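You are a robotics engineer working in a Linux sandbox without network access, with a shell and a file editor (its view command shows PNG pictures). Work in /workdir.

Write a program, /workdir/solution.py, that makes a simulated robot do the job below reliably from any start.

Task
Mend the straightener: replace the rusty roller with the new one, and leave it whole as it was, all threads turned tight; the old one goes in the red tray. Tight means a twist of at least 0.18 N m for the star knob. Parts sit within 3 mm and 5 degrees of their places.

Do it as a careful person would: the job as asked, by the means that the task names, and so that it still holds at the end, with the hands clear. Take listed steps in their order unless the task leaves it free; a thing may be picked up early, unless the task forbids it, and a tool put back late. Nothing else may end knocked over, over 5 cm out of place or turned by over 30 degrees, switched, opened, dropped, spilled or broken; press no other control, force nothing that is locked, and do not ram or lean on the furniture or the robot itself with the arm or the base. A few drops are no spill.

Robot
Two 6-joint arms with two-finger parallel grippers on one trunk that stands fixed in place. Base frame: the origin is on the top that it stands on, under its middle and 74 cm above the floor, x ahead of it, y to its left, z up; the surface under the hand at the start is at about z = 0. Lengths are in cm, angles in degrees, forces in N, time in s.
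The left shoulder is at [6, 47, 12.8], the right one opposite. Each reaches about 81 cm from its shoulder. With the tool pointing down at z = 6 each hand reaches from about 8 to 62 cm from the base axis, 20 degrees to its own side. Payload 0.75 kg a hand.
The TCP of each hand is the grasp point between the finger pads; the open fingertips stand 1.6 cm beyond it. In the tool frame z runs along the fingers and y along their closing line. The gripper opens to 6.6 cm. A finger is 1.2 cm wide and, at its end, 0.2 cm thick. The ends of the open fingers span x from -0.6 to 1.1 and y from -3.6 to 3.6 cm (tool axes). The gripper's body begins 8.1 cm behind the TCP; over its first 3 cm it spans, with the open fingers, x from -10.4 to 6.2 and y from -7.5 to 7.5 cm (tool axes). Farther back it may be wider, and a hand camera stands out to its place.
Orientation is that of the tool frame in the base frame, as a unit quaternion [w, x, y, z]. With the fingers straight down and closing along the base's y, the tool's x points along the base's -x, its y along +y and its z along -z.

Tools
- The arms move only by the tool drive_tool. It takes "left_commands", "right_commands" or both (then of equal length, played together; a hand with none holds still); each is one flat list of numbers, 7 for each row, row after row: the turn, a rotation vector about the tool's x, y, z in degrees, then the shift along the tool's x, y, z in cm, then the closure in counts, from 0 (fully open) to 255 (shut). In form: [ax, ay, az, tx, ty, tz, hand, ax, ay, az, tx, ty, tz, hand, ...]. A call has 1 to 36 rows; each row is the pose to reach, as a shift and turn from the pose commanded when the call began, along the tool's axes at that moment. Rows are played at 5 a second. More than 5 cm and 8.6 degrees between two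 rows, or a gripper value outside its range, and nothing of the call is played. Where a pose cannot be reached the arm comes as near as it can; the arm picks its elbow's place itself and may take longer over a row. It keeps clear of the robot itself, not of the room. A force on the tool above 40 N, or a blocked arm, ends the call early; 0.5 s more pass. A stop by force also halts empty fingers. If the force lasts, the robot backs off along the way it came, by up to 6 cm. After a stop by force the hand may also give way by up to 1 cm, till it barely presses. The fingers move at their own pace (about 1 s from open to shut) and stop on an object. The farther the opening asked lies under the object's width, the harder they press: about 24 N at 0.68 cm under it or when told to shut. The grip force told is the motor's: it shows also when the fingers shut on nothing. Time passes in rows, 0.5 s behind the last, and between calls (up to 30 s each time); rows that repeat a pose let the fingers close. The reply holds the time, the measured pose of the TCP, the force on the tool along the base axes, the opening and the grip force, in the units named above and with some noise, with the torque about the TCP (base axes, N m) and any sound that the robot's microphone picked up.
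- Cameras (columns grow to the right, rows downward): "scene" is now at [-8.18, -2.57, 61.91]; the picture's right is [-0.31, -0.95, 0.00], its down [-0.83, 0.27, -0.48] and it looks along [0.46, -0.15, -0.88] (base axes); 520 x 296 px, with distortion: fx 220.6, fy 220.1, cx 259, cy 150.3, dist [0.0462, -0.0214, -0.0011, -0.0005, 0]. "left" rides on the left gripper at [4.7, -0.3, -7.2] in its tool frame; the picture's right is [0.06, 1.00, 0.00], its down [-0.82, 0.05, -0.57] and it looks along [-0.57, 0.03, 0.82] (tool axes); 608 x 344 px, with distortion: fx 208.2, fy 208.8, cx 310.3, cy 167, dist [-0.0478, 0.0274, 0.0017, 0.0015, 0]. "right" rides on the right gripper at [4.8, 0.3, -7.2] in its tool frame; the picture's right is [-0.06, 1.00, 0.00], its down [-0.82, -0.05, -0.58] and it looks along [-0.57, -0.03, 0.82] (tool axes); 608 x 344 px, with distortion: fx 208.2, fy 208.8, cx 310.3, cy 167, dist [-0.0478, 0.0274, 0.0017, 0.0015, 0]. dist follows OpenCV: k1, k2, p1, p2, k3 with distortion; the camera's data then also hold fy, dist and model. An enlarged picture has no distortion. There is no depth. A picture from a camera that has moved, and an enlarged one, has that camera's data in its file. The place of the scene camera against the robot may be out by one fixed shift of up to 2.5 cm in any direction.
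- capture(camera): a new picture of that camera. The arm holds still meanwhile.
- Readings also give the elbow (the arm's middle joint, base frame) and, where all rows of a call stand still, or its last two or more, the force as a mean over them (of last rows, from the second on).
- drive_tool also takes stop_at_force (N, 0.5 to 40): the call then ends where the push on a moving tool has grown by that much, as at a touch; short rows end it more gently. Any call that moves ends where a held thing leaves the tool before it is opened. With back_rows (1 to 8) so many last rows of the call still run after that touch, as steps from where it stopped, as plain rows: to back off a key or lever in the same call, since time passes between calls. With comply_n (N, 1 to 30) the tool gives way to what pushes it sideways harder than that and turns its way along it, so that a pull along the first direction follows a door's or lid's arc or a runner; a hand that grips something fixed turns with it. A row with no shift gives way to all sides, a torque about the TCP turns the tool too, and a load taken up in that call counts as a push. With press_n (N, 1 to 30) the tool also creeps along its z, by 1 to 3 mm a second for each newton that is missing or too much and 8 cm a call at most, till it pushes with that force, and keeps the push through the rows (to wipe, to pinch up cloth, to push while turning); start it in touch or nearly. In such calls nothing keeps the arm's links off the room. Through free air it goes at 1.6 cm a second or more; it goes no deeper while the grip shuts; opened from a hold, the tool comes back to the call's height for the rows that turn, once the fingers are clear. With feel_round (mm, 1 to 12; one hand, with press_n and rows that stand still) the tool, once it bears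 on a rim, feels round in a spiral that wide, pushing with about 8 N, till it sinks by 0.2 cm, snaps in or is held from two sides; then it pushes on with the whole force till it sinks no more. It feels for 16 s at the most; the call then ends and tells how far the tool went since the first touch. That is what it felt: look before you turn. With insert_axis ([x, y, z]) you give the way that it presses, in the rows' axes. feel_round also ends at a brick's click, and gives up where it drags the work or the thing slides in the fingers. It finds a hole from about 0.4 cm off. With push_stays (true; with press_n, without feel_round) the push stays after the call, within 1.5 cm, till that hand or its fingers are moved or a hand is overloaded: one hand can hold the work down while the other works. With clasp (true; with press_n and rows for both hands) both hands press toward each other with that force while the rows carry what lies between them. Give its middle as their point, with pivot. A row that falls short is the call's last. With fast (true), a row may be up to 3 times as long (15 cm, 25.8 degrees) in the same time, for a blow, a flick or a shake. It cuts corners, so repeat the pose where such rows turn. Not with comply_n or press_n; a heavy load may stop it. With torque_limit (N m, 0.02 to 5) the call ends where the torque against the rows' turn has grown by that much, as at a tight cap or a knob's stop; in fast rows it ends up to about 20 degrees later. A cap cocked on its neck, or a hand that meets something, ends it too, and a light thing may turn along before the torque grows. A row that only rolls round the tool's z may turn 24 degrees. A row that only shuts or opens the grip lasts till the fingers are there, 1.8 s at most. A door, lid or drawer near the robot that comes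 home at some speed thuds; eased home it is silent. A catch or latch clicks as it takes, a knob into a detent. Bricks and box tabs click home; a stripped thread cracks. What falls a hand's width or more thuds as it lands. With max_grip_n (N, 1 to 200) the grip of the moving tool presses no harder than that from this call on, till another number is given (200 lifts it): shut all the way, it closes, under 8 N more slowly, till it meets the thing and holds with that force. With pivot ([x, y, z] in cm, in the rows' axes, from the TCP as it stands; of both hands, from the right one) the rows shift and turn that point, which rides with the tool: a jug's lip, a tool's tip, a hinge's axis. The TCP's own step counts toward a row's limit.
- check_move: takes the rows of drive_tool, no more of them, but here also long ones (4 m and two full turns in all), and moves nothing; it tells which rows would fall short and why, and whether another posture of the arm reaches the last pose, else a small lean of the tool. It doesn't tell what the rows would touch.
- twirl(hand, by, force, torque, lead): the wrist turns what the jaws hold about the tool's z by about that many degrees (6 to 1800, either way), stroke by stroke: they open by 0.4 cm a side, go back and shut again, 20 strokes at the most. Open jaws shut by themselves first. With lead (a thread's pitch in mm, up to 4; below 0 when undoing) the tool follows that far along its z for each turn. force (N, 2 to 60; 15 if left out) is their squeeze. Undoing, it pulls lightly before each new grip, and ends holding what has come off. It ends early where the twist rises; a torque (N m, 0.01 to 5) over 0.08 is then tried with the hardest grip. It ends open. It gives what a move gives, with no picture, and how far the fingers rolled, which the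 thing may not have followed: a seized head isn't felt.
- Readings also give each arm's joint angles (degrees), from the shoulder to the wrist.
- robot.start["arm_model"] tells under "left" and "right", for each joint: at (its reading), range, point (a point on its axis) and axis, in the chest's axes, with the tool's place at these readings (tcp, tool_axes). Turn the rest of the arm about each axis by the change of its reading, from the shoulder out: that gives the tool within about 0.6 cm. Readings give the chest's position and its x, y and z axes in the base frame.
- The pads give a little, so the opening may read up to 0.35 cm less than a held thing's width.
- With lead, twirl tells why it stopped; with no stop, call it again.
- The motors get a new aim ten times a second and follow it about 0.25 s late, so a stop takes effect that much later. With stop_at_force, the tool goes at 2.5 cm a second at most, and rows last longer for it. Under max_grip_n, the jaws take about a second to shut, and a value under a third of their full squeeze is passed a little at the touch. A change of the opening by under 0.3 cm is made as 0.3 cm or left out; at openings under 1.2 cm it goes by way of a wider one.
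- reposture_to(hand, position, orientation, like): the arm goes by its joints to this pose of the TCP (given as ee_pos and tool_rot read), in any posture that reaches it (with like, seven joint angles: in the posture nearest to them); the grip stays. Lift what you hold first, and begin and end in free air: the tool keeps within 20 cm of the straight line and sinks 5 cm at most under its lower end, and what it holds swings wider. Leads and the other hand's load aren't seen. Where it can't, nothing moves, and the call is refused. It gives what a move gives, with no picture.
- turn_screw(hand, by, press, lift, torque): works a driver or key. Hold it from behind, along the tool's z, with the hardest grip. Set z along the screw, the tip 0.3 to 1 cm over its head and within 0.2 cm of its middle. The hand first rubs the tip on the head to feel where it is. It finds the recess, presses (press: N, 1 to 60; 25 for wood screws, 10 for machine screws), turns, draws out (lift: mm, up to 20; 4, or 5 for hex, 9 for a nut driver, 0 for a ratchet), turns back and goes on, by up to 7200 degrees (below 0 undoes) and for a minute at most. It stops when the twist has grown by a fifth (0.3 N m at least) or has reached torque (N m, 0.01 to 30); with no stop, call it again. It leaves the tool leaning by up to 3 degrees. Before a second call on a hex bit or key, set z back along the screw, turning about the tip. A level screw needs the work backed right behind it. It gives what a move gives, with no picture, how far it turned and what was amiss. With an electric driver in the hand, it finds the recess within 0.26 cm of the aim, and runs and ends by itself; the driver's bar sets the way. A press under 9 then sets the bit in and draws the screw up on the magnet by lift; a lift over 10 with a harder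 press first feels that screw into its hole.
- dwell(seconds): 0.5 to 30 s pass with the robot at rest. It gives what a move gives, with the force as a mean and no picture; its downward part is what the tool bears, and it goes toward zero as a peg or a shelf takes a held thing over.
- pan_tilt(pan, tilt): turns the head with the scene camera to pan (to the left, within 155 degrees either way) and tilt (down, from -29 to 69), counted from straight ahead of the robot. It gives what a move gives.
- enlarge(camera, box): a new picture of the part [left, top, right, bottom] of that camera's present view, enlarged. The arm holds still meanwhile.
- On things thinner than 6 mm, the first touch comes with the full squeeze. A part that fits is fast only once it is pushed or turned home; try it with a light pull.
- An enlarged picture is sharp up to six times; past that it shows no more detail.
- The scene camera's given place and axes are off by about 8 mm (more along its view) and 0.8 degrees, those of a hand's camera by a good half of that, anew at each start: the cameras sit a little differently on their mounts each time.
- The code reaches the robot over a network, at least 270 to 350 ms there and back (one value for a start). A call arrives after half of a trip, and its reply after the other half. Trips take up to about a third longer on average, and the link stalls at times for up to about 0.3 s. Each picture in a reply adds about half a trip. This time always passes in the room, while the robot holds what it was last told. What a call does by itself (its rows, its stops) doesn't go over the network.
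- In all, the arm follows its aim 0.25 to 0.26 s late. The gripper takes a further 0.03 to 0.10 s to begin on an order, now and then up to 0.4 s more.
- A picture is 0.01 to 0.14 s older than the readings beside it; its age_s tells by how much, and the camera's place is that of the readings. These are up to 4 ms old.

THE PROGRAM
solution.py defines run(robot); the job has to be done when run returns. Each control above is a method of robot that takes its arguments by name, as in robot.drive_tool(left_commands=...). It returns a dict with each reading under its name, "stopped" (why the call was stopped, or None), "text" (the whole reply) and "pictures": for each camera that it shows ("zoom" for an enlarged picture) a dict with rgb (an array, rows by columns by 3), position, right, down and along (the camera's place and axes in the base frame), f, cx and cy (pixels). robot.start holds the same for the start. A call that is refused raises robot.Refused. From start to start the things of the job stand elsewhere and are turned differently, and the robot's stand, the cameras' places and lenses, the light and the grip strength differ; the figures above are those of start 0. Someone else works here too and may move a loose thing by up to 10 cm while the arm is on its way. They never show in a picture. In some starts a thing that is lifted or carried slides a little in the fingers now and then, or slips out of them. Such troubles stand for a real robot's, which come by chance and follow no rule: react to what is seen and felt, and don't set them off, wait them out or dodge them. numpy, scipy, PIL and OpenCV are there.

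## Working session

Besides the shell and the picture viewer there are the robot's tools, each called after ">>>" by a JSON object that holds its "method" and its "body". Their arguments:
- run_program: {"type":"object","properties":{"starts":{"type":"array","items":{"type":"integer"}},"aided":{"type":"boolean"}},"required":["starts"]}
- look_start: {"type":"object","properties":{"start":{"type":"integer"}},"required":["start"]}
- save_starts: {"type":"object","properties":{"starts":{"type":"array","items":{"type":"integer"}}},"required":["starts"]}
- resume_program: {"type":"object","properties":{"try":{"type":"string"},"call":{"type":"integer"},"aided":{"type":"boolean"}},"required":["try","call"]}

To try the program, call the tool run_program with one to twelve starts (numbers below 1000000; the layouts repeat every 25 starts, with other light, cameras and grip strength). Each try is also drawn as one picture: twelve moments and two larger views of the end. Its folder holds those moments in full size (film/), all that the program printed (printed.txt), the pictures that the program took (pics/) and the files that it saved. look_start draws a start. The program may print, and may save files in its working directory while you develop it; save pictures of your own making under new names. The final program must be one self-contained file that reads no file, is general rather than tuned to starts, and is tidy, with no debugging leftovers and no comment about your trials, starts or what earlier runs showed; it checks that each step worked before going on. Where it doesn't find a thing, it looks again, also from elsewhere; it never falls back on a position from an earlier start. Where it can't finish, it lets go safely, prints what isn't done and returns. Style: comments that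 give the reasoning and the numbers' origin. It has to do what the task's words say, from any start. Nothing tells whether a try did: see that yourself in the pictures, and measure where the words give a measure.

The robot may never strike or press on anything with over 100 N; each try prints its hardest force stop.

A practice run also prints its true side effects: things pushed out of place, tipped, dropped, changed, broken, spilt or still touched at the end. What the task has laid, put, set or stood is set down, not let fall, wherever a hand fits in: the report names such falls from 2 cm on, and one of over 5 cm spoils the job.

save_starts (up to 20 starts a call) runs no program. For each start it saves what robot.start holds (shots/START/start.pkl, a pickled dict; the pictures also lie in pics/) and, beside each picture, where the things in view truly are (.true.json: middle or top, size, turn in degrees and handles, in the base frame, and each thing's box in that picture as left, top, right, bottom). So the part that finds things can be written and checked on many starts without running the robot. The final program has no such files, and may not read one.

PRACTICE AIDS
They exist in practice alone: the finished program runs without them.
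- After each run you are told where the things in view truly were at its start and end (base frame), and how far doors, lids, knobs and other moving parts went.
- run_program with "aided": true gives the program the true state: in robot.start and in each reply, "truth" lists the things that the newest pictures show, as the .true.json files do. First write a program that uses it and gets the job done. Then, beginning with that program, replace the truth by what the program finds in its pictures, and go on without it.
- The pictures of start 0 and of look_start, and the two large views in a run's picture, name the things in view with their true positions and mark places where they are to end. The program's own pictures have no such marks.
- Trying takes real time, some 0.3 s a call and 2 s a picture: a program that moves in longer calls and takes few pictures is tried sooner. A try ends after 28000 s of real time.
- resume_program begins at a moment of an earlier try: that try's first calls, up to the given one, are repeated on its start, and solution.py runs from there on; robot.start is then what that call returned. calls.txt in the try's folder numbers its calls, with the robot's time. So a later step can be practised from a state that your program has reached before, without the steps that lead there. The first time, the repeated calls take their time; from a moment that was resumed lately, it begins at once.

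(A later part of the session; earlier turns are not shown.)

```bash
cd /workdir && wc -l src/*.py && cat src/g_hands.py
```

```text
  122 src/a_geom.py
  296 src/b_fit.py
  238 src/c_models.py
  326 src/d_arm.py
  228 src/e_bench.py
  198 src/f_sight.py
  309 src/g_hands.py
  226 src/h_job.py
   18 src/z_run.py
 1961 total
# ---------------------------------------------------------------- handling parts

class Hands:
    """Takes parts up and puts them down, one arm at a time while the other rests."""

    HOVER = 5.0  # the hand looks from this far above a grasp; it also lifts a roller off its axle
    LEAN = 56  # the hand leans no farther from straight down
    REACH = 52  # this far from its shoulder a hand still points straight down over the straightener

    def __init__(self, bench, sight, arms):
        self.bench, self.sight, self.arms = bench, sight, arms
        self.oriented = set()

    def nearest(self, frame):
        return min(self.arms, key=lambda arm: arm.span(frame))

    def withdraw(self, but=None):
        for arm in self.arms:
            if arm is not but and length(arm.tool()[:3, 3] - arm.rest[:3, 3]) > 6:
                self.follow(arm, arm.rest)

    def travel(self, arm, goal, opening=None):
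        self.withdraw(but=arm)
        self.follow(arm, goal, opening)

    def follow(self, arm, goal, opening=None):
        if opening:
            arm.set_opening(opening)
        route = self.bench.route(arm, goal, max(opening or 0, arm.reading("grip_width")))
        arm.trail = [arm.tool(), *route]
        arm.recall(goal)
        if not arm.move(*route):
            raise Mishap("the hand met something on its way")

    def viewpoint(self, arm, frame, height, headings=range(0, 360, 30)):
        """A tool pose from which the camera looks down on a place, or None."""
        poses = [pointing_down(np.r_[frame[:2, 3], height], heading) @ pose(turn=rot([0, slant, 0]))
                 for heading in headings for slant in (0, -15, -30, 15)]
        return self.bench.best_pose(arm, poses, arm.FULL_OPENING, None, 0)

    def acquaint(self, arm):
        """Before an arm's first work: find its camera's mount, with two backgrounds behind the
        fingers, and its error against the straightener."""
        if arm in self.oriented:
            return
        bench = self.bench
        arm.calibrate()
        stud = min((bench.seat(knob) for knob in bench.knobs), key=arm.span)
        inward = bearing(bench.straightener[:2, 3] - stud[:2, 3])
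        for height, turn in ((16, 0), (20, 20), (14, -20), (24, 0)):
            self.travel(arm, pointing_down(np.r_[stud[:2, 3], height], inward + turn))
            if arm.calibrate() and self.sight.orient(arm, arm.look(), afresh=True):
                break
        else:
            raise Trouble(f"the {arm.name} hand's camera does not make out the straightener")
        if not self.oriented:
            # The arm knows where it is better than the scene camera does, so all is moved to suit it.
            shift = pose(np.r_[arm.read_tool()[:2, 3] - arm.tool()[:2, 3], 0])
            bench.shift(shift)
            for eye in (arm, self.sight.head):
                eye.learn(shift @ eye.camera())
        self.oriented.add(arm)

    def glance(self, arm, thing, heights, fallen):
        view = arm.look()
        self.sight.orient(arm, view, thing)
        return (self.sight.spot(arm, thing, view, heights=heights)
                or fallen and self.sight.spot_fallen(arm, thing, view, thing.place[:2, 3]))

    def locate(self, arm, thing):
        """Find a thing near where it was: from where the hand is, from higher up and from other
        sides, and then with the scene camera. A part may have fallen, also onto the straightener."""
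        handled = isinstance(thing, Part)
        heights = (0, BASE_TOP, COLLAR_SEAT, KNOB_SEAT) if handled else (0,)
        if self.glance(arm, thing, heights, thing.fallen):
            return
        outward = arm.outward(thing.place)
        for turn in (0, 110, -110):
            goal = self.viewpoint(arm, thing.place, 17, outward + turn + np.array([0, -25, 25]))
            if goal is not None:
                self.travel(arm, goal, arm.FULL_OPENING if handled else None)
                if self.glance(arm, thing, heights, handled):
                    return
        self.travel(arm, arm.rest)
        self.survey(thing, heights)

    def survey(self, thing, heights=(0,)):
        """Find a thing with the scene camera. A part that has been handled may have rolled away."""
        sight, head = self.sight, self.sight.head
        centre = (self.bench.straightener if thing.place is None else thing.place)[:2, 3]
        areas = [centre, *circle(centre, 22, 6)[0]] if isinstance(thing, Part) and thing.held is not None else []
        for pan, tilt in sight.HEAD_POSES:
            head.turn(pan, tilt)
            wide, to_camera = head.look(), inverse(head.camera())
            if (sight.spot(head, thing, head.look_at(carry(to_camera, (*centre, 0)), 18), 18, heights)
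                    or sight.spot(head, thing, wide, 45)
                    or any(sight.spot_fallen(head, thing, head.look_at(carry(to_camera, (*area, 0)), 16), area)
                           for area in areas if wide.contains(carry(to_camera, (*area, 0))))):
                return
        raise Trouble(f"the {thing.name} is not to be found")

    def stance(self, part, way=None):
        """The frame by which a part is grasped: level if it is nearly so. A round part is spun so
        that its y axis lies along a way, or else is level."""
        place = self.bench.seat(part) if self.bench.seated(part) else part.place
        place = levelled(place) if part.upright() else place
        if part.round:
            return aligned(place, np.cross(UP, place[:3, 2]) + (0, 0.01, 0) if way is None else way)
        return place

    def direct_grasp(self, arm, part):
        """A grasp from above, with which an upright part can go straight to its place; or None."""
        if not part.upright():
            return None
        part.grip = grip = part.grips[0]
        headings = grip.headings
        if part is self.bench.plate:  # it cannot be turned round in the hand, and has to go back on
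            seat = self.bench.seat(part)
            outward = arm.outward(seat) - bearing(seat[:3, 0])
            headings = [min(headings, key=lambda heading: abs(wrap(heading - outward)))]
        slants = (0,) if part in self.bench.knobs else (0, -10, 10, -20, 20, -30, 30)
        return self.bench.best_pose(arm, [grip.grasp(self.stance(part), heading, slant) for heading in headings
                                          for slant in slants], grip.opening, part, self.HOVER)

    def any_grasp(self, arm, part):
        """The grasp that comes nearest to the top of a part, however it lies; or None. A grasp for
        which the fingertips would have to go through the bench is taken a little higher."""
        stance = self.stance(part)
        floor = carry(stance, part.shape.corners)[:, 2].min()
        floor = floor if floor < 0.8 else 0
        for least, grip in product((1.3, 0.3), part.grips):
            for slant in range(0, grip.slant + 1, 5):
                poses = []
                for heading, side in product(grip.headings, (-1, 1)):
                    tool = grip.grasp(stance, heading, side * slant)
                    body, tips = (points[:, 2].min() - floor for points in hand_points(tool, grip.opening))
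                    rise = max(0, 0.2 - tips)
                    if (lean(tool) > 180 - self.LEAN and body + rise > 1
                            and rise < 0.9 and rise * abs(tool[2, 1]) < 0.15):
                        poses.append(raised(tool, rise))
                grasp = self.bench.best_pose(arm, poses, grip.opening, part, self.HOVER, least)
                if grasp is not None:
                    part.grip = grip
                    return grasp
        return None

    def taker(self, part, target):
        """The arm that is to take a part, and how it chooses its grasp: for choice an arm that
        takes it from above and also reaches its target."""
        arms = sorted(self.arms, key=lambda arm: max(arm.span(part.place), arm.span(target)))
        able = [arm for arm in arms if arm.span(target) < self.REACH or arm is self.nearest(target)]
        for arm, choose in [*product(able, [self.direct_grasp]), *product(arms, [self.any_grasp])]:
            if choose(arm, part) is not None:
                return arm, choose
        raise Trouble(f"no hand gets at the {part.name}")

    @staticmethod
    def short_of(grasp):
        """A pose 3 cm short of a grasp: above it, or behind it if one finger lies under the part."""
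        return raised(grasp, 3) if abs(grasp[2, 1]) < 0.3 else grasp @ pose(-3 * UP)

    def surround(self, arm, part, choose):
        """Bring the open fingers around a part, following it if it has been moved."""
        for _ in range(5):
            stance, planned = self.stance(part), choose(arm, part)
            if planned is None:
                break
            self.travel(arm, raised(planned, self.HOVER), part.grip.opening)
            self.locate(arm, part)
            grasp = self.stance(part, stance[:3, 1]) @ inverse(stance) @ planned
            if apart(grasp, planned) < 1.8:
                if apart(arm.tool(), raised(grasp, self.HOVER)) > 2.8:  # the part had to be seen from elsewhere
                    self.travel(arm, raised(grasp, self.HOVER), part.grip.opening)
                    self.sight.orient(arm, arm.look(), part)
                if not arm.move(self.short_of(grasp), grasp, stride=1.2, stop_at_force=25):
                    raise Mishap("the fingers met something")
                return arm.settle(grasp, part.grip.pinch, yaw=3 if part.round else 0.6)
        raise Mishap(f"the {part.name} is not where it was seen")

    def clasp(self, arm, part):
        arm.grip(0)
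        if not arm.holds(part):
            raise Mishap(f"the fingers missed the {part.name}")

    def lift(self, arm, part):
        """Raise a clasped part straight up, off its pin if it may be on one."""
        part.held = inverse(arm.tool()) @ part.place
        height = (part.travel if self.bench.seated(part, 1.2) or not part.upright() else 0) + 1.5
        arm.load, part.place = part, None
        if not arm.move(raised(arm.tool(), height), stride=0.6):
            self.release(arm, part)
            raise Mishap(f"the {part.name} sticks")
        if lean(part.held) > 145:  # its top faces the camera
            self.sight.inspect(arm)

    def placing(self, arm, place, lift, hold=None):
        """A tool pose that puts the held part at a place; a round part may have any turn there.
        hold is the tool's pose against the place, if the part is not to stand upright on it."""
        part = arm.load
        hold = inverse(part.held) if hold is None else hold
        spins = range(0, 360, 15) if part.round else (0,)
        return self.bench.best_pose(arm, [turned(place, spin) @ hold for spin in spins], part.grip.opening, part, lift)

    def lower(self, arm, goal, beyond):
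        """Lower the hand to goal and then by steps up to beyond cm farther, until it is borne.
        Each step that it does not follow adds some 10 N; friction alone shows as 5 N at most."""
        for depth in np.arange(0, beyond + 0.01, 0.3):
            aim = raised(goal, -depth)
            stopped = not arm.move(aim, stride=0.6, touching=True, stop_at_force=25)
            if stopped or arm.miss(aim)[5] < -0.22 or arm.reading("contact_force")[2] > 12:
                return

    def release(self, arm, part):
        arm.ease()
        part.place = arm.tool() @ part.held
        part.fallen = not part.upright()
        arm.grip(part.grip.opening)
        arm.move(self.short_of(arm.tool()), raised(arm.tool(), self.HOVER), stride=1.5)

    def set_down(self, arm, goal):
        self.travel(arm, raised(goal, 1.5))
        self.lower(arm, raised(goal, 0.2), 1.5)
        self.release(arm, arm.load)

    def park(self, arm, heir=None):
        """Put the held part on a free spot of the bench, as upright as the hand can lean. From one
        lean to the other it turns by 80 degrees, so a part on its back is righted in two goes."""
        part = arm.load
        held = aligned(part.held, (0, 1, 0)) if part.round else part.held
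        for tilt in sorted(range(-180, 180, 5), key=abs):
            hold = part.resting(rot([0, tilt, 0])) @ inverse(held)
            if lean(hold) > 180 - self.LEAN and carry(hold, HAND_BODY)[:, 2].min() > 1:
                for place in self.bench.free_places(arm, part, heir or arm):
                    goal = self.placing(arm, place, self.HOVER, hold)
                    if goal is not None and self.bench.room(goal, part.grip.opening) > 2.8:
                        return self.set_down(arm, goal)
        raise Trouble(f"there is no room for the {part.name}")

    def put_in_tray(self, arm):
        tray = self.bench.tray
        for _ in range(4):
            floor = raised(levelled(tray.place), TRAY_FLOOR)
            goal = self.placing(arm, floor, 7)
            if goal is None:
                raise Trouble("the hand does not get into the tray")
            self.travel(arm, raised(goal, 15))  # from lower down the near wall is out of the picture
            self.locate(arm, tray)
            if length(tray.place[:2, 3] - floor[:2, 3]) < 1.2:
                return self.set_down(arm, goal)
        raise Mishap("the tray does not stay where it was seen")

    def line_up(self, arm, goal):
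        """Hold the part just above its pin, by sight of both; gives the tool's pose for the seat."""
        part = arm.load
        self.travel(arm, raised(goal, part.travel + 1.5))
        view = arm.look()
        if not self.sight.inspect(arm, view):
            raise Mishap(f"the {part.name} sits askew in the fingers")
        seat = self.bench.seat(part)
        if part.round:  # the plate hides the straightener
            self.sight.orient(arm, view)
            seat = pose(seat[:3, 3], levelled(arm.tool() @ part.held)[:3, :3])
        return seat @ inverse(part.held)

    def enters(self, arm, top):
        """Press the held part below top, the hand's pose when it meets its pin; tells whether it sinks.
        That takes 10 to 20 N where the pin's chamfer has to draw the hand aside."""
        for depth in (0.55, 0.85):
            arm.move(raised(top, -depth), stride=0.3, touching=True)
            if arm.miss(top)[5] > 0.25:
                return True
            if arm.reading("contact_force")[2] > 12:
                break
        return False

    def put_on(self, arm):
        """Slide the held part down over its pin."""
        part = arm.load
        goal = self.placing(arm, self.bench.seat(part), self.HOVER)
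        if goal is None:
            raise Trouble(f"the hand does not get the {part.name} to its place")
        # A hole takes its pin from 0.2 cm off. If two tries by sight fail, it is sought round about.
        for offset in [(0, 0), (0, 0), *circle((0, 0), 0.25, 6)[0]]:
            goal = shifted(self.line_up(arm, goal), (*offset, 0))
            above = raised(goal, part.travel + 0.3)
            arm.move(above, stride=0.8)
            arm.settle(above, part.held[:3, 3], tilt=0.5, yaw=3 if part.round else 0.2)
            if self.enters(arm, raised(goal, part.travel)):
                self.lower(arm, goal, 0.6)
                self.sight.inspect(arm)
                # Within 0.5 cm of its seat a part is past all pins' tops, and only the hand binds it.
                if (arm.tool() @ part.held)[2, 3] < self.bench.seat(part)[2, 3] + 0.5:
                    return self.release(arm, part)
            arm.move(raised(arm.tool(), above[2, 3] + 1 - arm.tool()[2, 3]), stride=0.6)
        raise Mishap(f"the {part.name} does not go onto its place")

    def recover(self, arm):
        """After a mishap: get the hand up and empty, and note where a lost part must have fallen."""
        if arm.load and not arm.holds(arm.load):
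            fallen = levelled(arm.tool() @ arm.load.held)
            arm.load.place, arm.load = raised(fallen, -fallen[2, 3]), None
        if not arm.load:
            arm.grip(np.clip(arm.reading("grip_width") + 1.2, 3.4, arm.FULL_OPENING))
        if arm.tool()[2, 3] < 16:
            arm.move(self.short_of(arm.tool()), raised(arm.tool(), max(4, 12 - arm.tool()[2, 3])), stride=1.0)
        if arm.load:
            self.park(arm)
```

```bash
cd /workdir && cat src/h_job.py src/z_run.py
```

```text
# ---------------------------------------------------------------- the knobs' threads

class Threads:
    """Turns the knobs in strokes of the wrist, letting go to turn back."""

    PITCH = 0.125  # an M8 thread
    FULL_TURN = 2016  # degrees, for the 0.7 cm by which a stud reaches into its knob
    CLEAR = 4.5  # an opening that clears the lobes
    TWIST = 0.28  # N m: the task's 0.18, and 0.1 for the noise of the reading

    def __init__(self, bench, sight, hands):
        self.bench, self.sight, self.hands = bench, sight, hands
        self.tight = set()

    def sweep(self, arm, knob):
        """The longest range of headings through which the hand can turn over the knob."""
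        seat = pose(self.bench.seat(knob)[:3, 3])
        headings = arm.outward(seat) + np.arange(-150, 151, 15)  # the wrist rolls 175 degrees either way
        clear = [self.bench.room(knob.grip.grasp(seat, heading), knob.grip.opening, None, knob) > 1
                 for heading in headings]
        run = max((list(group) for free, group in groupby(zip(clear, headings), key=lambda pair: pair[0]) if free),
                  key=len, default=[])
        if len(run) < 5:
            raise Trouble(f"there is no room to turn the {knob.name}")
        return run[0][1], run[-1][1]

    def swing(self, arm, heading):
        outward = arm.outward(arm.tool())
        arm.roll(heading - outward - wrap(heading_of(arm.tool()) - outward))

    def regrip(self, arm, knob, heading, undone):
        """Take the knob anew at a heading, when it has been undone by so many degrees."""
        arm.grip(self.CLEAR)
        self.swing(arm, heading)
        knob.place = raised(self.bench.seat(knob), self.PITCH * np.clip(undone, 0, self.FULL_TURN) / 360)
        grasp = knob.grip.grasp(pose(knob.place[:3, 3]), heading)
        arm.settle(grasp, knob.grip.pinch, across=0.1, height=0.2, tilt=1, yaw=6)
        self.hands.clasp(arm, knob)

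    def comes_off(self, arm):
        """Pull lightly. A free knob comes along for the 6 N or less of the arm's own friction;
        on its thread it holds against 15 to 30 N, and the hand gives 0.3 cm at the most."""
        start = arm.tool()
        for height in (0.75, 1.1, 1.4):
            arm.move(raised(start, height), touching=True)
            if arm.reading("contact_force")[2] < -11:
                break
            if arm.tool()[2, 3] - start[2, 3] > 0.5:
                return True
        arm.ease()
        return False

    def unscrew(self, arm, knob):
        """With the fingers around the knob, turn it until it is free in them."""
        self.tight.discard(knob)
        low, high = self.sweep(arm, knob)
        undone = (knob.place[2, 3] - self.bench.seat(knob)[2, 3]) / self.PITCH * 360
        undone = undone if undone > 700 else 0
        while undone < 2 * self.FULL_TURN:
            self.regrip(arm, knob, low, undone)
            arm.roll(high - low, self.PITCH * (high - low) / 360)
            undone += high - low
            if undone > self.FULL_TURN - 360 and self.comes_off(arm):
                knob.place = pose(carry(arm.tool(), knob.grip.pinch) - knob.grip.frame[:3, 3])
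                return
        raise Trouble(f"the {knob.name} does not come off")

    def screw_on(self, arm):
        knob = arm.load
        low, high = self.sweep(arm, knob)
        seat = self.bench.seat(knob)
        goal = self.hands.placing(arm, seat, self.hands.HOVER)
        for _ in range(5):
            self.hands.line_up(arm, goal)
            self.swing(arm, high)
            start = pose(seat[:3, 3], levelled(arm.tool() @ knob.held)[:3, :3]) @ inverse(knob.held)
            above = raised(start, knob.travel + 0.3)
            arm.move(above, stride=0.8)
            arm.settle(above, knob.held[:3, 3])
            self.hands.lower(arm, raised(start, knob.travel - 0.1), 0.6)
            arm.roll(low - high, -0.1, pace=15, torque_limit=0.15)
            if not self.comes_off(arm):
                return self.run_down(arm, knob, low, high)
        raise Trouble(f"the {knob.name} does not take the thread")

    def run_down(self, arm, knob, low, high):
        """Turn the knob, which has been on its thread for a stroke at most, until it is tight."""
        frictions = []
        for undone in np.arange(self.FULL_TURN - (high - low), -self.FULL_TURN, low - high):
            self.regrip(arm, knob, high, undone)
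            if not arm.roll(low - high, -self.PITCH * (high - low) / 360, pace=15, torque_limit=0.1):
                frictions.append(arm.twist())
            elif self.tighten(arm, knob, high, undone, np.median(frictions or 0.15)):
                return
        raise Trouble(f"the {knob.name} does not get tight")

    def tighten(self, arm, knob, heading, undone, friction):
        """Turn on in steps of 3 degrees, about 0.07 N m each, until the wrist gives enough twist
        beyond its own friction. The pads hold best at some point within a lobe's 60 degrees."""
        self.regrip(arm, knob, heading, undone)
        for _ in range(25):
            arm.roll(-3)
            if arm.twist() - friction > self.TWIST:
                self.tight.add(knob)
                arm.grip(self.CLEAR)
                arm.move(raised(arm.tool(), self.hands.HOVER), stride=1.5)
                return True
        return False

    def fastened(self, knob):
        return knob in self.tight and self.bench.seated(knob)


# ---------------------------------------------------------------- the job

class Job:
    def __init__(self, robot):
        link = Link(robot)
        self.arms = [Arm(link, side) for side in ("right", "left")]
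        self.bench = Bench(self.arms)
        self.sight = Sight(self.bench, Head(link))
        self.hands = Hands(self.bench, self.sight, self.arms)
        self.threads = Threads(self.bench, self.sight, self.hands)

    def look_around(self):
        """Find what is in the arms' way, let an arm put the scene camera right, and find the rest."""
        bench, sight, hands = self.bench, self.sight, self.hands
        view = sight.find_straightener()
        for part in (bench.plate, *bench.knobs):
            part.place = bench.seat(part)
        if not sight.spot(sight.head, bench.leaflet, view):
            hands.survey(bench.leaflet)
        for arm in self.arms:  # a hand may begin 1 cm from the leaflet, which leans away from it
            if bench.room(arm.tool(), arm.FULL_OPENING) < 6:
                arm.move(raised(arm.tool(), 8))
        hands.acquaint(hands.nearest(bench.straightener))
        hands.withdraw()
        for thing in (bench.tray, bench.spare):
            if not sight.spot(sight.head, thing, sight.head.look()):
                hands.survey(thing)

    def bring(self, part, target, put, arrived):
        """Take a part, put it somewhere near target and look whether it has arrived; after a mishap,
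        again. A part that cannot go there with a grasp from above is first stood on a free spot."""
        hands = self.hands
        for _ in range(10):
            arm, choose = hands.taker(part, target)
            try:
                hands.acquaint(arm)
                hands.surround(arm, part, choose)
                if part in self.bench.knobs and self.bench.seated(part, 0.9):
                    self.threads.unscrew(arm, part)
                else:
                    hands.clasp(arm, part)
                hands.lift(arm, part)
                if choose == hands.direct_grasp:
                    put(arm)
                else:
                    hands.park(arm, hands.nearest(target))
            except Mishap as mishap:
                print(f"Trying again: {mishap}.")
                hands.recover(arm)
            hands.locate(arm, part)
            if arrived(part):
                return
        raise Trouble(f"the {part.name} did not get to its place")

    def take_off(self, part):
        self.bring(part, self.bench.seat(part), self.hands.park, lambda part: part.upright() and part.place[2, 3] < 1)

    def put_back(self, part):
        self.bring(part, self.bench.seat(part), self.hands.put_on, self.bench.seated)

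    def fasten(self, knob):
        self.bring(knob, self.bench.seat(knob), self.threads.screw_on, self.threads.fastened)

    def find_rusty(self):
        bench = self.bench
        arm = self.hands.nearest(bench.straightener)
        for height in (15, 20, 12):
            self.hands.travel(arm, self.hands.viewpoint(arm, bench.straightener, height), arm.FULL_OPENING)
            view = arm.look()
            if self.sight.orient(arm, view) and self.sight.find_rusty(arm, view):
                return
        raise Trouble("no roller looks rusty")

    def discard_rusty(self):
        self.bring(self.bench.rusty, self.bench.tray.place, self.hands.put_in_tray, self.bench.in_tray)

    def check_tray(self):
        bench = self.bench
        self.hands.withdraw()
        self.hands.survey(bench.tray)
        self.hands.survey(bench.rusty, (TRAY_FLOOR, 0))
        if not bench.in_tray(bench.rusty):
            self.discard_rusty()

    def attempt(self, step):
        """Do a step; if it is broken off, free the hands and begin it again."""
        for _ in range(3):
            try:
                return step()
            except Mishap as mishap:
                print(f"Beginning the step again: {mishap}.")
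                for arm in self.arms:
                    self.hands.recover(arm)
        raise Trouble("the step was broken off three times")

    def steps(self):
        bench = self.bench
        first, second = bench.knobs
        return [("find the things", self.look_around),
                ("take off the second knob", lambda: self.take_off(second)),
                ("take off the first knob", lambda: self.take_off(first)),
                ("take off the bridge plate", lambda: self.take_off(bench.plate)),
                ("find the rusty roller", self.find_rusty),
                ("take off its collar", lambda: self.take_off(bench.collar)),
                ("put the rusty roller in the red tray", self.discard_rusty),
                ("put on the new roller", lambda: self.put_back(bench.spare)),
                ("put back the collar", lambda: self.put_back(bench.collar)),
                ("put back the bridge plate", lambda: self.put_back(bench.plate)),
                ("screw on the first knob", lambda: self.fasten(first)),
                ("screw on the second knob", lambda: self.fasten(second)),
                ("see that the rusty roller is still in the tray", self.check_tray)]


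def run(robot):
    job = Job(robot)
    steps = job.steps()
    for done, (_, step) in enumerate(steps):
        try:
            job.attempt(step)
        except (Trouble, Mishap) as reason:
            print(f"Stopped: {reason}. Not done: {'; '.join(name for name, _ in steps[done:])}.")
            break
    else:
        print("The straightener is mended, and the rusty roller lies in the red tray.")
    for arm in job.arms:
        try:
            if arm.load or arm.closure == 255 or arm.tool()[2, 3] < 9:
                job.hands.recover(arm)
            job.hands.follow(arm, arm.rest)
        except (Trouble, Mishap) as reason:
            print(f"The {arm.name} hand is not back at rest: {reason}.")
```

>>> {"method": "run_program", "body": {"starts": [146,147,149,126,127,128]}}

```text
start 146: the program ran to its end; ended at 884 s after 450 calls; force stops 0; side effects: none; picture: runs/026_start146/film.png
truly, at the start (base frame, cm): roller middle [12.1, -2.8, 3.4], turned -90.0 degrees; new roller middle [-3.9, -35.2, 1.0], turned -165.0 degrees; roller middle [12.1, -17.2, 3.4], turned -90.0 degrees; bridge plate middle [14.1, -10.0, 6.8], turned -90.0 degrees; star knob middle [15.9, 2.5, 7.1], turned -90.0 degrees; star knob middle [15.9, -22.5, 7.1], turned -90.0 degrees; rusty roller middle [12.1, -10.0, 3.4], turned -90.0 degrees; red tray top [15.0, 21.0, 0.4], turned -90.0 degrees; leaflet middle [37.5, 0.7, 13.3], turned -104.0 degrees; red tray middle [15.0, 21.0, 1.8], turned -90.0 degrees
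truly, at the end (base frame, cm): roller middle [12.1, -2.8, 3.4], turned -90.0 degrees; brass collar middle [12.1, -2.8, 4.9], turned -90.0 degrees; new roller middle [12.1, -10.0, 3.4], turned -180.0 degrees; roller middle [12.1, -17.2, 3.4], turned -90.0 degrees; bridge plate middle [14.1, -10.0, 6.8], turned -90.0 degrees; star knob middle [15.9, 2.5, 7.1], turned -24.0 degrees; star knob middle [15.9, -22.5, 7.1], turned -42.0 degrees; rusty roller middle [15.6, 21.0, 1.4], turned 1.0 degrees; red tray top [15.0, 21.0, 0.4], turned -90.0 degrees; red tray middle [15.0, 21.0, 1.8], turned -90.0 degrees
The straightener is mended, and the rusty roller lies in the red tray.

start 147: the program ran to its end; ended at 924 s after 476 calls; force stops 0; side effects: none; picture: runs/026_start147/film.png
truly, at the start (base frame, cm): roller middle [12.1, 2.2, 3.4], turned -90.0 degrees; new roller middle [22.9, -8.8, 1.0], turned -51.0 degrees; roller middle [12.1, -12.2, 3.4], turned -90.0 degrees; bridge plate middle [14.1, -5.0, 6.8], turned -90.0 degrees; star knob middle [15.9, 7.5, 7.1], turned -90.0 degrees; star knob middle [15.9, -17.5, 7.1], turned -90.0 degrees; rusty roller middle [12.1, -5.0, 3.4], turned -90.0 degrees; red tray top [15.0, 26.0, 0.4], turned -90.0 degrees; leaflet middle [37.4, -1.4, 13.3], turned -91.0 degrees; red tray middle [15.0, 26.0, 1.8], turned -90.0 degrees
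truly, at the end (base frame, cm): roller middle [12.1, 2.2, 3.4], turned -90.0 degrees; new roller middle [12.1, -5.0, 3.4], turned -141.0 degrees; roller middle [12.1, -12.2, 3.4], turned -90.0 degrees; bridge plate middle [14.1, -4.9, 6.8], turned -90.0 degrees; star knob middle [15.9, 7.5, 7.1], turned -27.0 degrees; star knob middle [15.9, -17.5, 7.1], turned -28.0 degrees; rusty roller middle [15.0, 26.9, 1.4], turned -30.0 degrees; red tray top [15.0, 25.9, 0.4], turned -90.0 degrees; red tray middle [15.0, 25.9, 1.8], turned -90.0 degrees
The straightener is mended, and the rusty roller lies in the red tray.

start 149: the program ran to its end; ended at 843 s after 449 calls; force stops 0; side effects: none; picture: runs/026_start149/film.png
truly, at the start (base frame, cm): roller middle [12.1, 2.2, 3.4], turned -90.0 degrees; new roller middle [26.2, -11.0, 1.0], turned 97.0 degrees; roller middle [12.1, -12.2, 3.4], turned -90.0 degrees; bridge plate middle [14.1, -5.0, 6.8], turned -90.0 degrees; star knob middle [15.9, 7.5, 7.1], turned -90.0 degrees; star knob middle [15.9, -17.5, 7.1], turned -90.0 degrees; rusty roller middle [12.1, -5.0, 3.4], turned -90.0 degrees; red tray top [15.0, 26.0, 0.4], turned -90.0 degrees; leaflet middle [43.9, -10.4, 13.3], turned -81.0 degrees; red tray middle [15.0, 26.0, 1.8], turned -90.0 degrees
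truly, at the end (base frame, cm): roller middle [12.1, 2.2, 3.4], turned -90.0 degrees; new roller middle [12.1, -5.0, 3.4], turned 128.0 degrees; roller middle [12.1, -12.2, 3.4], turned -90.0 degrees; bridge plate middle [14.1, -5.0, 6.8], turned -90.0 degrees; star knob middle [15.9, 7.5, 7.1], turned -20.0 degrees; star knob middle [15.9, -17.5, 7.1], turned 100.0 degrees; rusty roller middle [14.9, 27.0, 1.4], turned 1.0 degrees; red tray top [15.0, 26.0, 0.4], turned -90.0 degrees; red tray middle [15.0, 26.0, 1.8], turned -90.0 degrees; leaflet middle [43.9, -10.4, 13.3], turned -81.0 degrees
The straightener is mended, and the rusty roller lies in the red tray.

start 126: the program ran to its end; ended at 935 s after 461 calls; force stops 0; side effects: none; picture: runs/026_start126/film.png
truly, at the start (base frame, cm): roller middle [12.1, -2.8, 3.4], turned -90.0 degrees; new roller middle [3.5, -21.9, 1.0], turned -116.0 degrees; roller middle [12.1, -17.2, 3.4], turned -90.0 degrees; bridge plate middle [14.1, -10.0, 6.8], turned -90.0 degrees; star knob middle [15.9, 2.5, 7.1], turned -90.0 degrees; star knob middle [15.9, -22.5, 7.1], turned -90.0 degrees; rusty roller middle [12.1, -10.0, 3.4], turned -90.0 degrees; red tray top [15.0, 21.0, 0.4], turned -90.0 degrees; red tray middle [15.0, 21.0, 1.8], turned -90.0 degrees
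truly, at the end (base frame, cm): roller middle [12.1, -2.8, 3.4], turned -90.0 degrees; brass collar middle [12.1, -2.8, 4.9], turned -90.0 degrees; new roller middle [12.1, -10.0, 3.4], turned -176.0 degrees; roller middle [12.1, -17.2, 3.4], turned -90.0 degrees; bridge plate middle [14.1, -10.0, 6.8], turned -90.0 degrees; star knob middle [15.9, 2.5, 7.1], turned -25.0 degrees; star knob middle [15.9, -22.5, 7.1], turned -23.0 degrees; rusty roller middle [14.8, 21.3, 1.4], turned -2.0 degrees; red tray top [15.0, 20.6, 0.4], turned -90.0 degrees; red tray middle [15.0, 20.6, 1.8], turned -90.0 degrees
The straightener is mended, and the rusty roller lies in the red tray.

start 127: the program ran to its end; ended at 888 s after 453 calls; force stops 0; side effects: none; picture: runs/026_start127/film.png
truly, at the start (base frame, cm): roller middle [12.1, -2.8, 3.4], turned -90.0 degrees; new roller middle [-2.6, -31.9, 1.0], turned -35.0 degrees; roller middle [12.1, -17.2, 3.4], turned -90.0 degrees; bridge plate middle [14.1, -10.0, 6.8], turned -90.0 degrees; star knob middle [15.9, 2.5, 7.1], turned -90.0 degrees; star knob middle [15.9, -22.5, 7.1], turned -90.0 degrees; rusty roller middle [12.1, -10.0, 3.4], turned -90.0 degrees; red tray top [15.0, 21.0, 0.4], turned -90.0 degrees; red tray middle [15.0, 21.0, 1.8], turned -90.0 degrees; leaflet middle [38.8, -9.7, 13.3], turned -79.0 degrees
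truly, at the end (base frame, cm): roller middle [12.1, -2.8, 3.4], turned -90.0 degrees; brass collar middle [12.1, -2.8, 4.9], turned -90.0 degrees; new roller middle [12.1, -10.0, 3.4], turned -65.0 degrees; roller middle [12.1, -17.2, 3.4], turned -90.0 degrees; bridge plate middle [14.1, -9.9, 6.8], turned -90.0 degrees; star knob middle [15.9, 2.5, 7.1], turned -24.0 degrees; star knob middle [15.9, -22.5, 7.1], turned -32.0 degrees; rusty roller middle [15.3, 21.2, 1.4], turned 0.0 degrees; red tray top [15.0, 21.1, 0.4], turned -90.0 degrees; red tray middle [15.0, 21.1, 1.8], turned -90.0 degrees; leaflet middle [38.8, -9.7, 13.3], turned -79.0 degrees
Trying again: the collar slipped out of the fingers.
The straightener is mended, and the rusty roller lies in the red tray.

start 128: the program ran to its end; ended at 892 s after 460 calls; force stops 0; side effects: none; picture: runs/026_start128/film.png
truly, at the start (base frame, cm): roller middle [12.1, -2.8, 3.4], turned -90.0 degrees; new roller middle [5.7, -31.6, 1.0], turned -127.0 degrees; roller middle [12.1, -17.2, 3.4], turned -90.0 degrees; bridge plate middle [14.1, -10.0, 6.8], turned -90.0 degrees; star knob middle [15.9, 2.5, 7.1], turned -90.0 degrees; star knob middle [15.9, -22.5, 7.1], turned -90.0 degrees; rusty roller middle [12.1, -10.0, 3.4], turned -90.0 degrees; red tray top [15.0, 21.0, 0.4], turned -90.0 degrees; red tray middle [15.0, 21.0, 1.8], turned -90.0 degrees
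truly, at the end (base frame, cm): roller middle [12.1, -2.8, 3.4], turned -90.0 degrees; new roller middle [12.1, -10.0, 3.4], turned -127.0 degrees; roller middle [12.1, -17.2, 3.4], turned -90.0 degrees; bridge plate middle [14.1, -9.9, 6.8], turned -90.0 degrees; star knob middle [15.9, 2.5, 7.1], turned 35.0 degrees; star knob middle [15.9, -22.5, 7.1], turned -38.0 degrees; rusty roller middle [15.1, 21.4, 1.4], turned -4.0 degrees; red tray top [15.0, 21.0, 0.4], turned -90.0 degrees; red tray middle [15.0, 21.0, 1.8], turned -90.0 degrees
Trying again: the collar slipped out of the fingers.
The straightener is mended, and the rusty roller lies in the red tray.
```

```bash
cd /workdir && ls runs | tail -8 && cat src/[a-z]_*.py | diff - solution.py && echo "solution.py is the final build" && cp solution.py old/final_C.py && ls runs/026_start128 runs/026_start128/film
```

```text
024_start125
025_start121
026_start126
026_start127
026_start128
026_start146
026_start147
026_start149
solution.py is the final build
runs/026_start128:
calls.txt
film
film.png
pics
printed.txt
solution.py

runs/026_start128/film:
00_0s.png
01_20s.png
02_60s.png
03_98s.png
04_148s.png
05_215s.png
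06_342s.png
07_477s.png
08_626s.png
09_736s.png
10_865s.png
11_892s.png
```

View /workdir/runs/026_start128/film.png

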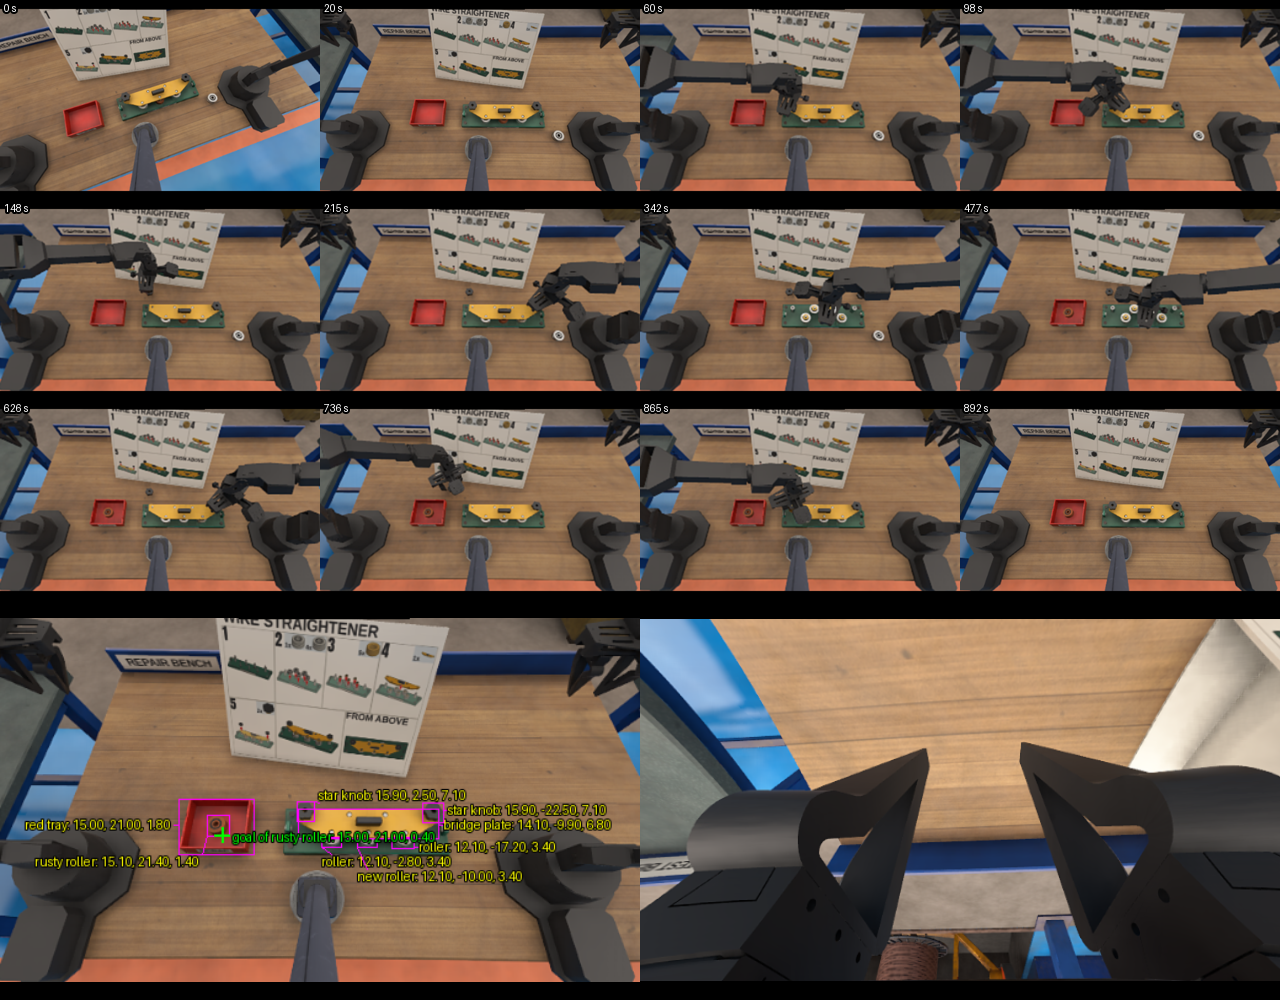

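>>> {"method": "run_program", "body": {"starts": [129,130,131,132,133,134]}}

```text
start 129: the program ran to its end; ended at 969 s after 543 calls; force stops 0; side effects: none; picture: runs/027_start129/film.png
truly, at the start (base frame, cm): roller middle [12.1, -2.8, 3.4], turned -90.0 degrees; new roller middle [2.5, -22.4, 1.0], turned 139.0 degrees; roller middle [12.1, -17.2, 3.4], turned -90.0 degrees; bridge plate middle [14.1, -10.0, 6.8], turned -90.0 degrees; star knob middle [15.9, 2.5, 7.1], turned -90.0 degrees; star knob middle [15.9, -22.5, 7.1], turned -90.0 degrees; rusty roller middle [12.1, -10.0, 3.4], turned -90.0 degrees; red tray top [15.0, 21.0, 0.4], turned -90.0 degrees; red tray middle [15.0, 21.0, 1.8], turned -90.0 degrees
truly, at the end (base frame, cm): roller middle [12.1, -2.8, 3.4], turned -90.0 degrees; brass collar middle [12.1, -2.8, 4.9], turned -90.0 degrees; new roller middle [12.1, -10.0, 3.4], turned 135.0 degrees; roller middle [12.1, -17.2, 3.4], turned -90.0 degrees; bridge plate middle [14.1, -9.9, 6.8], turned -90.0 degrees; star knob middle [15.9, 2.5, 7.1], turned -145.0 degrees; star knob middle [15.9, -22.5, 7.1], turned 57.0 degrees; rusty roller middle [15.4, 21.5, 1.4], turned -30.0 degrees; red tray top [15.0, 20.7, 0.4], turned -90.0 degrees; red tray middle [15.0, 20.7, 1.8], turned -90.0 degrees
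Trying again: the second star knob slipped out of the fingers.
Trying again: the second star knob slipped out of the fingers.
The straightener is mended, and the rusty roller lies in the red tray.

start 130: the program ran to its end; ended at 883 s after 480 calls; force stops 0; side effects: none; picture: runs/027_start130/film.png
truly, at the start (base frame, cm): roller middle [12.1, -2.8, 3.4], turned -90.0 degrees; roller middle [15.9, -6.4, 3.4], turned -90.0 degrees; new roller middle [8.4, -34.4, 1.0], turned 116.0 degrees; roller middle [15.9, -13.6, 3.4], turned -90.0 degrees; roller middle [12.1, -17.2, 3.4], turned -90.0 degrees; bridge plate middle [14.1, -10.0, 6.8], turned -90.0 degrees; star knob middle [15.9, 2.5, 7.1], turned -90.0 degrees; star knob middle [15.9, -22.5, 7.1], turned -90.0 degrees; rusty roller middle [12.1, -10.0, 3.4], turned -90.0 degrees; red tray top [15.0, 21.0, 0.4], turned -90.0 degrees; red tray middle [15.0, 21.0, 1.8], turned -90.0 degrees
truly, at the end (base frame, cm): roller middle [12.1, -2.8, 3.4], turned -90.0 degrees; new roller middle [12.1, -10.0, 3.4], turned 117.0 degrees; roller middle [12.1, -17.2, 3.4], turned -90.0 degrees; bridge plate middle [14.1, -10.0, 6.8], turned -90.0 degrees; star knob middle [15.9, 2.5, 7.1], turned -28.0 degrees; star knob middle [15.9, -22.5, 7.1], turned -26.0 degrees; rusty roller middle [15.7, 21.1, 1.4], turned 0.0 degrees; red tray top [15.1, 20.6, 0.4], turned -90.0 degrees; red tray middle [15.1, 20.6, 1.8], turned -90.0 degrees
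The straightener is mended, and the rusty roller lies in the red tray.

start 131: the program ran to its end; ended at 879 s after 475 calls; force stops 0; side effects: none; picture: runs/027_start131/film.png
truly, at the start (base frame, cm): roller middle [12.1, -2.8, 3.4], turned -90.0 degrees; new roller middle [22.4, -11.8, 1.0], turned -37.0 degrees; roller middle [12.1, -17.2, 3.4], turned -90.0 degrees; bridge plate middle [14.1, -10.0, 6.8], turned -90.0 degrees; star knob middle [15.9, 2.5, 7.1], turned -90.0 degrees; star knob middle [15.9, -22.5, 7.1], turned -90.0 degrees; rusty roller middle [12.1, -10.0, 3.4], turned -90.0 degrees; red tray top [15.0, 21.0, 0.4], turned -90.0 degrees; red tray middle [15.0, 21.0, 1.8], turned -90.0 degrees; leaflet middle [42.1, -13.7, 13.3], turned -74.0 degrees
truly, at the end (base frame, cm): roller middle [12.1, -2.8, 3.4], turned -90.0 degrees; roller middle [15.9, -6.4, 3.4], turned -90.0 degrees; new roller middle [12.1, -10.0, 3.4], turned 48.0 degrees; roller middle [15.9, -13.6, 3.4], turned -90.0 degrees; roller middle [12.1, -17.2, 3.4], turned -90.0 degrees; bridge plate middle [14.1, -10.0, 6.8], turned -90.0 degrees; star knob middle [15.9, 2.5, 7.1], turned -130.0 degrees; star knob middle [15.9, -22.5, 7.1], turned 102.0 degrees; rusty roller middle [15.4, 21.0, 1.4], turned 0.0 degrees; red tray top [15.0, 21.0, 0.4], turned -90.0 degrees; leaflet middle [42.1, -13.7, 13.3], turned -74.0 degrees; red tray middle [15.0, 21.0, 1.8], turned -90.0 degrees
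The straightener is mended, and the rusty roller lies in the red tray.

start 132: the program ran to its end; ended at 884 s after 443 calls; force stops 0; side effects: none; picture: runs/027_start132/film.png
truly, at the start (base frame, cm): roller middle [12.1, -2.8, 3.4], turned -90.0 degrees; new roller middle [3.1, -25.6, 1.0], turned -74.0 degrees; roller middle [12.1, -17.2, 3.4], turned -90.0 degrees; bridge plate middle [14.1, -10.0, 6.8], turned -90.0 degrees; star knob middle [15.9, 2.5, 7.1], turned -90.0 degrees; star knob middle [15.9, -22.5, 7.1], turned -90.0 degrees; rusty roller middle [12.1, -10.0, 3.4], turned -90.0 degrees; red tray top [15.0, 21.0, 0.4], turned -90.0 degrees; red tray middle [15.0, 21.0, 1.8], turned -90.0 degrees
truly, at the end (base frame, cm): roller middle [12.1, -2.8, 3.4], turned -90.0 degrees; new roller middle [12.1, -10.0, 3.4], turned -134.0 degrees; roller middle [12.1, -17.2, 3.4], turned -90.0 degrees; bridge plate middle [14.1, -10.0, 6.8], turned -90.0 degrees; star knob middle [15.9, 2.5, 7.1], turned -16.0 degrees; star knob middle [15.9, -22.5, 7.1], turned -27.0 degrees; rusty roller middle [16.0, 21.1, 1.4], turned 1.0 degrees; red tray top [15.1, 20.9, 0.4], turned -90.0 degrees; red tray middle [15.1, 20.9, 1.8], turned -90.0 degrees
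Trying again: the bridge plate slipped out of the fingers.
The straightener is mended, and the rusty roller lies in the red tray.

start 133: the program ran to its end; ended at 865 s after 433 calls; force stops 0; side effects: none; picture: runs/027_start133/film.png
truly, at the start (base frame, cm): roller middle [12.1, -2.8, 3.4], turned -90.0 degrees; new roller middle [2.4, -16.1, 1.0], turned -17.0 degrees; roller middle [12.1, -17.2, 3.4], turned -90.0 degrees; bridge plate middle [14.1, -10.0, 6.8], turned -90.0 degrees; star knob middle [15.9, 2.5, 7.1], turned -90.0 degrees; star knob middle [15.9, -22.5, 7.1], turned -90.0 degrees; rusty roller middle [12.1, -10.0, 3.4], turned -90.0 degrees; red tray top [15.0, 21.0, 0.4], turned -90.0 degrees; leaflet middle [41.2, -20.1, 13.3], turned -78.0 degrees; red tray middle [15.0, 21.0, 1.8], turned -90.0 degrees
truly, at the end (base frame, cm): roller middle [12.1, -2.8, 3.4], turned -90.0 degrees; new roller middle [12.1, -10.0, 3.4], turned -67.0 degrees; roller middle [12.1, -17.2, 3.4], turned -90.0 degrees; bridge plate middle [14.1, -10.0, 6.8], turned -90.0 degrees; star knob middle [15.9, 2.5, 7.1], turned -9.0 degrees; star knob middle [15.9, -22.5, 7.1], turned -27.0 degrees; rusty roller middle [15.6, 21.3, 1.4], turned 3.0 degrees; red tray top [15.0, 20.9, 0.4], turned -90.0 degrees; leaflet middle [41.2, -20.1, 13.3], turned -78.0 degrees; red tray middle [15.0, 20.9, 1.8], turned -90.0 degrees
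The straightener is mended, and the rusty roller lies in the red tray.

start 134: the program ran to its end; ended at 973 s after 512 calls; force stops 0; side effects: none; picture: runs/027_start134/film.png
truly, at the start (base frame, cm): roller middle [12.1, -2.8, 3.4], turned -90.0 degrees; new roller middle [0.7, -18.7, 1.0], turned -19.0 degrees; roller middle [12.1, -17.2, 3.4], turned -90.0 degrees; bridge plate middle [14.1, -10.0, 6.8], turned -90.0 degrees; star knob middle [15.9, 2.5, 7.1], turned -90.0 degrees; star knob middle [15.9, -22.5, 7.1], turned -90.0 degrees; rusty roller middle [12.1, -10.0, 3.4], turned -90.0 degrees; red tray top [15.0, 21.0, 0.4], turned -90.0 degrees; leaflet middle [38.8, -6.1, 13.3], turned -84.0 degrees
truly, at the end (base frame, cm): roller middle [12.1, -2.8, 3.4], turned -90.0 degrees; roller middle [15.9, -6.4, 3.4], turned -90.0 degrees; new roller middle [12.1, -10.0, 3.4], turned -35.0 degrees; roller middle [15.9, -13.6, 3.4], turned -90.0 degrees; roller middle [12.1, -17.2, 3.4], turned -90.0 degrees; bridge plate middle [14.1, -9.9, 6.8], turned -90.0 degrees; star knob middle [15.9, 2.5, 7.1], turned -133.0 degrees; star knob middle [15.9, -22.5, 7.1], turned -30.0 degrees; rusty roller middle [16.1, 20.5, 1.4], turned 1.0 degrees; red tray top [15.1, 20.4, 0.4], turned -90.0 degrees; red tray middle [15.1, 20.4, 1.8], turned -90.0 degrees; leaflet middle [38.8, -6.1, 13.3], turned -84.0 degrees
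Trying again: the fingers missed the collar.
Trying again: the second star knob sits askew in the fingers.
The straightener is mended, and the rusty roller lies in the red tray.
```

```bash
cd /workdir && ls runs/027_start134/pics | wc -l && ls runs/027_start134/pics | grep png | tr '\n' ' ' && echo && sed -n 1,12p runs/027_start134/calls.txt && cat sheet.py && cat runs/027_start134/printed.txt
```

```text
202
000_left.png 000_right.png 000_scene.png 002_scene.png 003_zoom.png 004_right.png 005_zoom.png 009_right.png 010_zoom.png 012_right.png 015_scene.png 016_scene.png 017_zoom.png 018_left.png 019_zoom.png 022_left.png 023_zoom.png 024_left.png 026_left.png 028_zoom.png 101_zoom.png 111_left.png 112_zoom.png 116_right.png 117_zoom.png 177_zoom.png 185_right.png 186_zoom.png 188_right.png 198_right.png 204_right.png 207_right.png 209_right.png 210_zoom.png 223_zoom.png 231_right.png 232_zoom.png 236_left.png 237_zoom.png 247_zoom.png 249_left.png 255_left.png 256_zoom.png 260_right.png 261_zoom.png 265_zoom.png 267_right.png 268_zoom.png 274_zoom.png 278_right.png 279_zoom.png 281_right.png 282_zoom.png 295_right.png 296_zoom.png 301_right.png 302_zoom.png 314_zoom.png 316_right.png 317_zoom.png 323_zoom.png 327_right.png 328_zoom.png 331_right.png 342_right.png 344_right.png 355_right.png 359_right.png 361_right.png 362_zoom.png 366_zoom.png 369_right.png 370_zoom.png 429_right.png 430_zoom.png 434_left.png 435_zoom.png 442_zoom.png 444_left.png 445_zoom.png 461_left.png 462_zoom.png 470_left.png 471_zoom.png 473_left.png 474_zoom.png 478_zoom.png 480_left.png 481_zoom.png 549_left.png 550_zoom.png 551_zoom.png 552_zoom.png 553_zoom.png 556_left.png 557_zoom.png 560_scene.png 561_zoom.png 563_scene.png 564_zoom.png 565_zoom.png 
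1 1.3 s pan_tilt
2 1.6 s capture
3 3.3 s enlarge
4 4.3 s capture
5 5.3 s enlarge
6 7.4 s drive_tool
7 11.9 s drive_tool
8 12.2 s capture
9 13.1 s enlarge
10 13.6 s capture
11 19.1 s drive_tool
12 19.4 s capture
import sys,glob
from PIL import Image, ImageDraw
# usage: sheet.py out cols scale files...
out,cols,sc=sys.argv[1],int(sys.argv[2]),float(sys.argv[3]);fs=sys.argv[4:]
ims=[Image.open(f).convert('RGB') for f in fs]
ims=[im.resize((int(im.width*sc),int(im.height*sc)),Image.LANCZOS) for im in ims]
w=max(i.width for i in ims);h=max(i.height for i in ims)
W=Image.new('RGB',(w*cols,h*((len(ims)+cols-1)//cols)))
for i,im in enumerate(ims):
    ImageDraw.Draw(im).text((3,3),fs[i].split('/')[-1][:-4],fill=(0,255,0))
    W.paste(im,((i%cols)*w,(i//cols)*h))
W.save(out)
Trying again: the fingers missed the collar.
Trying again: the second star knob sits askew in the fingers.
The straightener is mended, and the rusty roller lies in the red tray.
```

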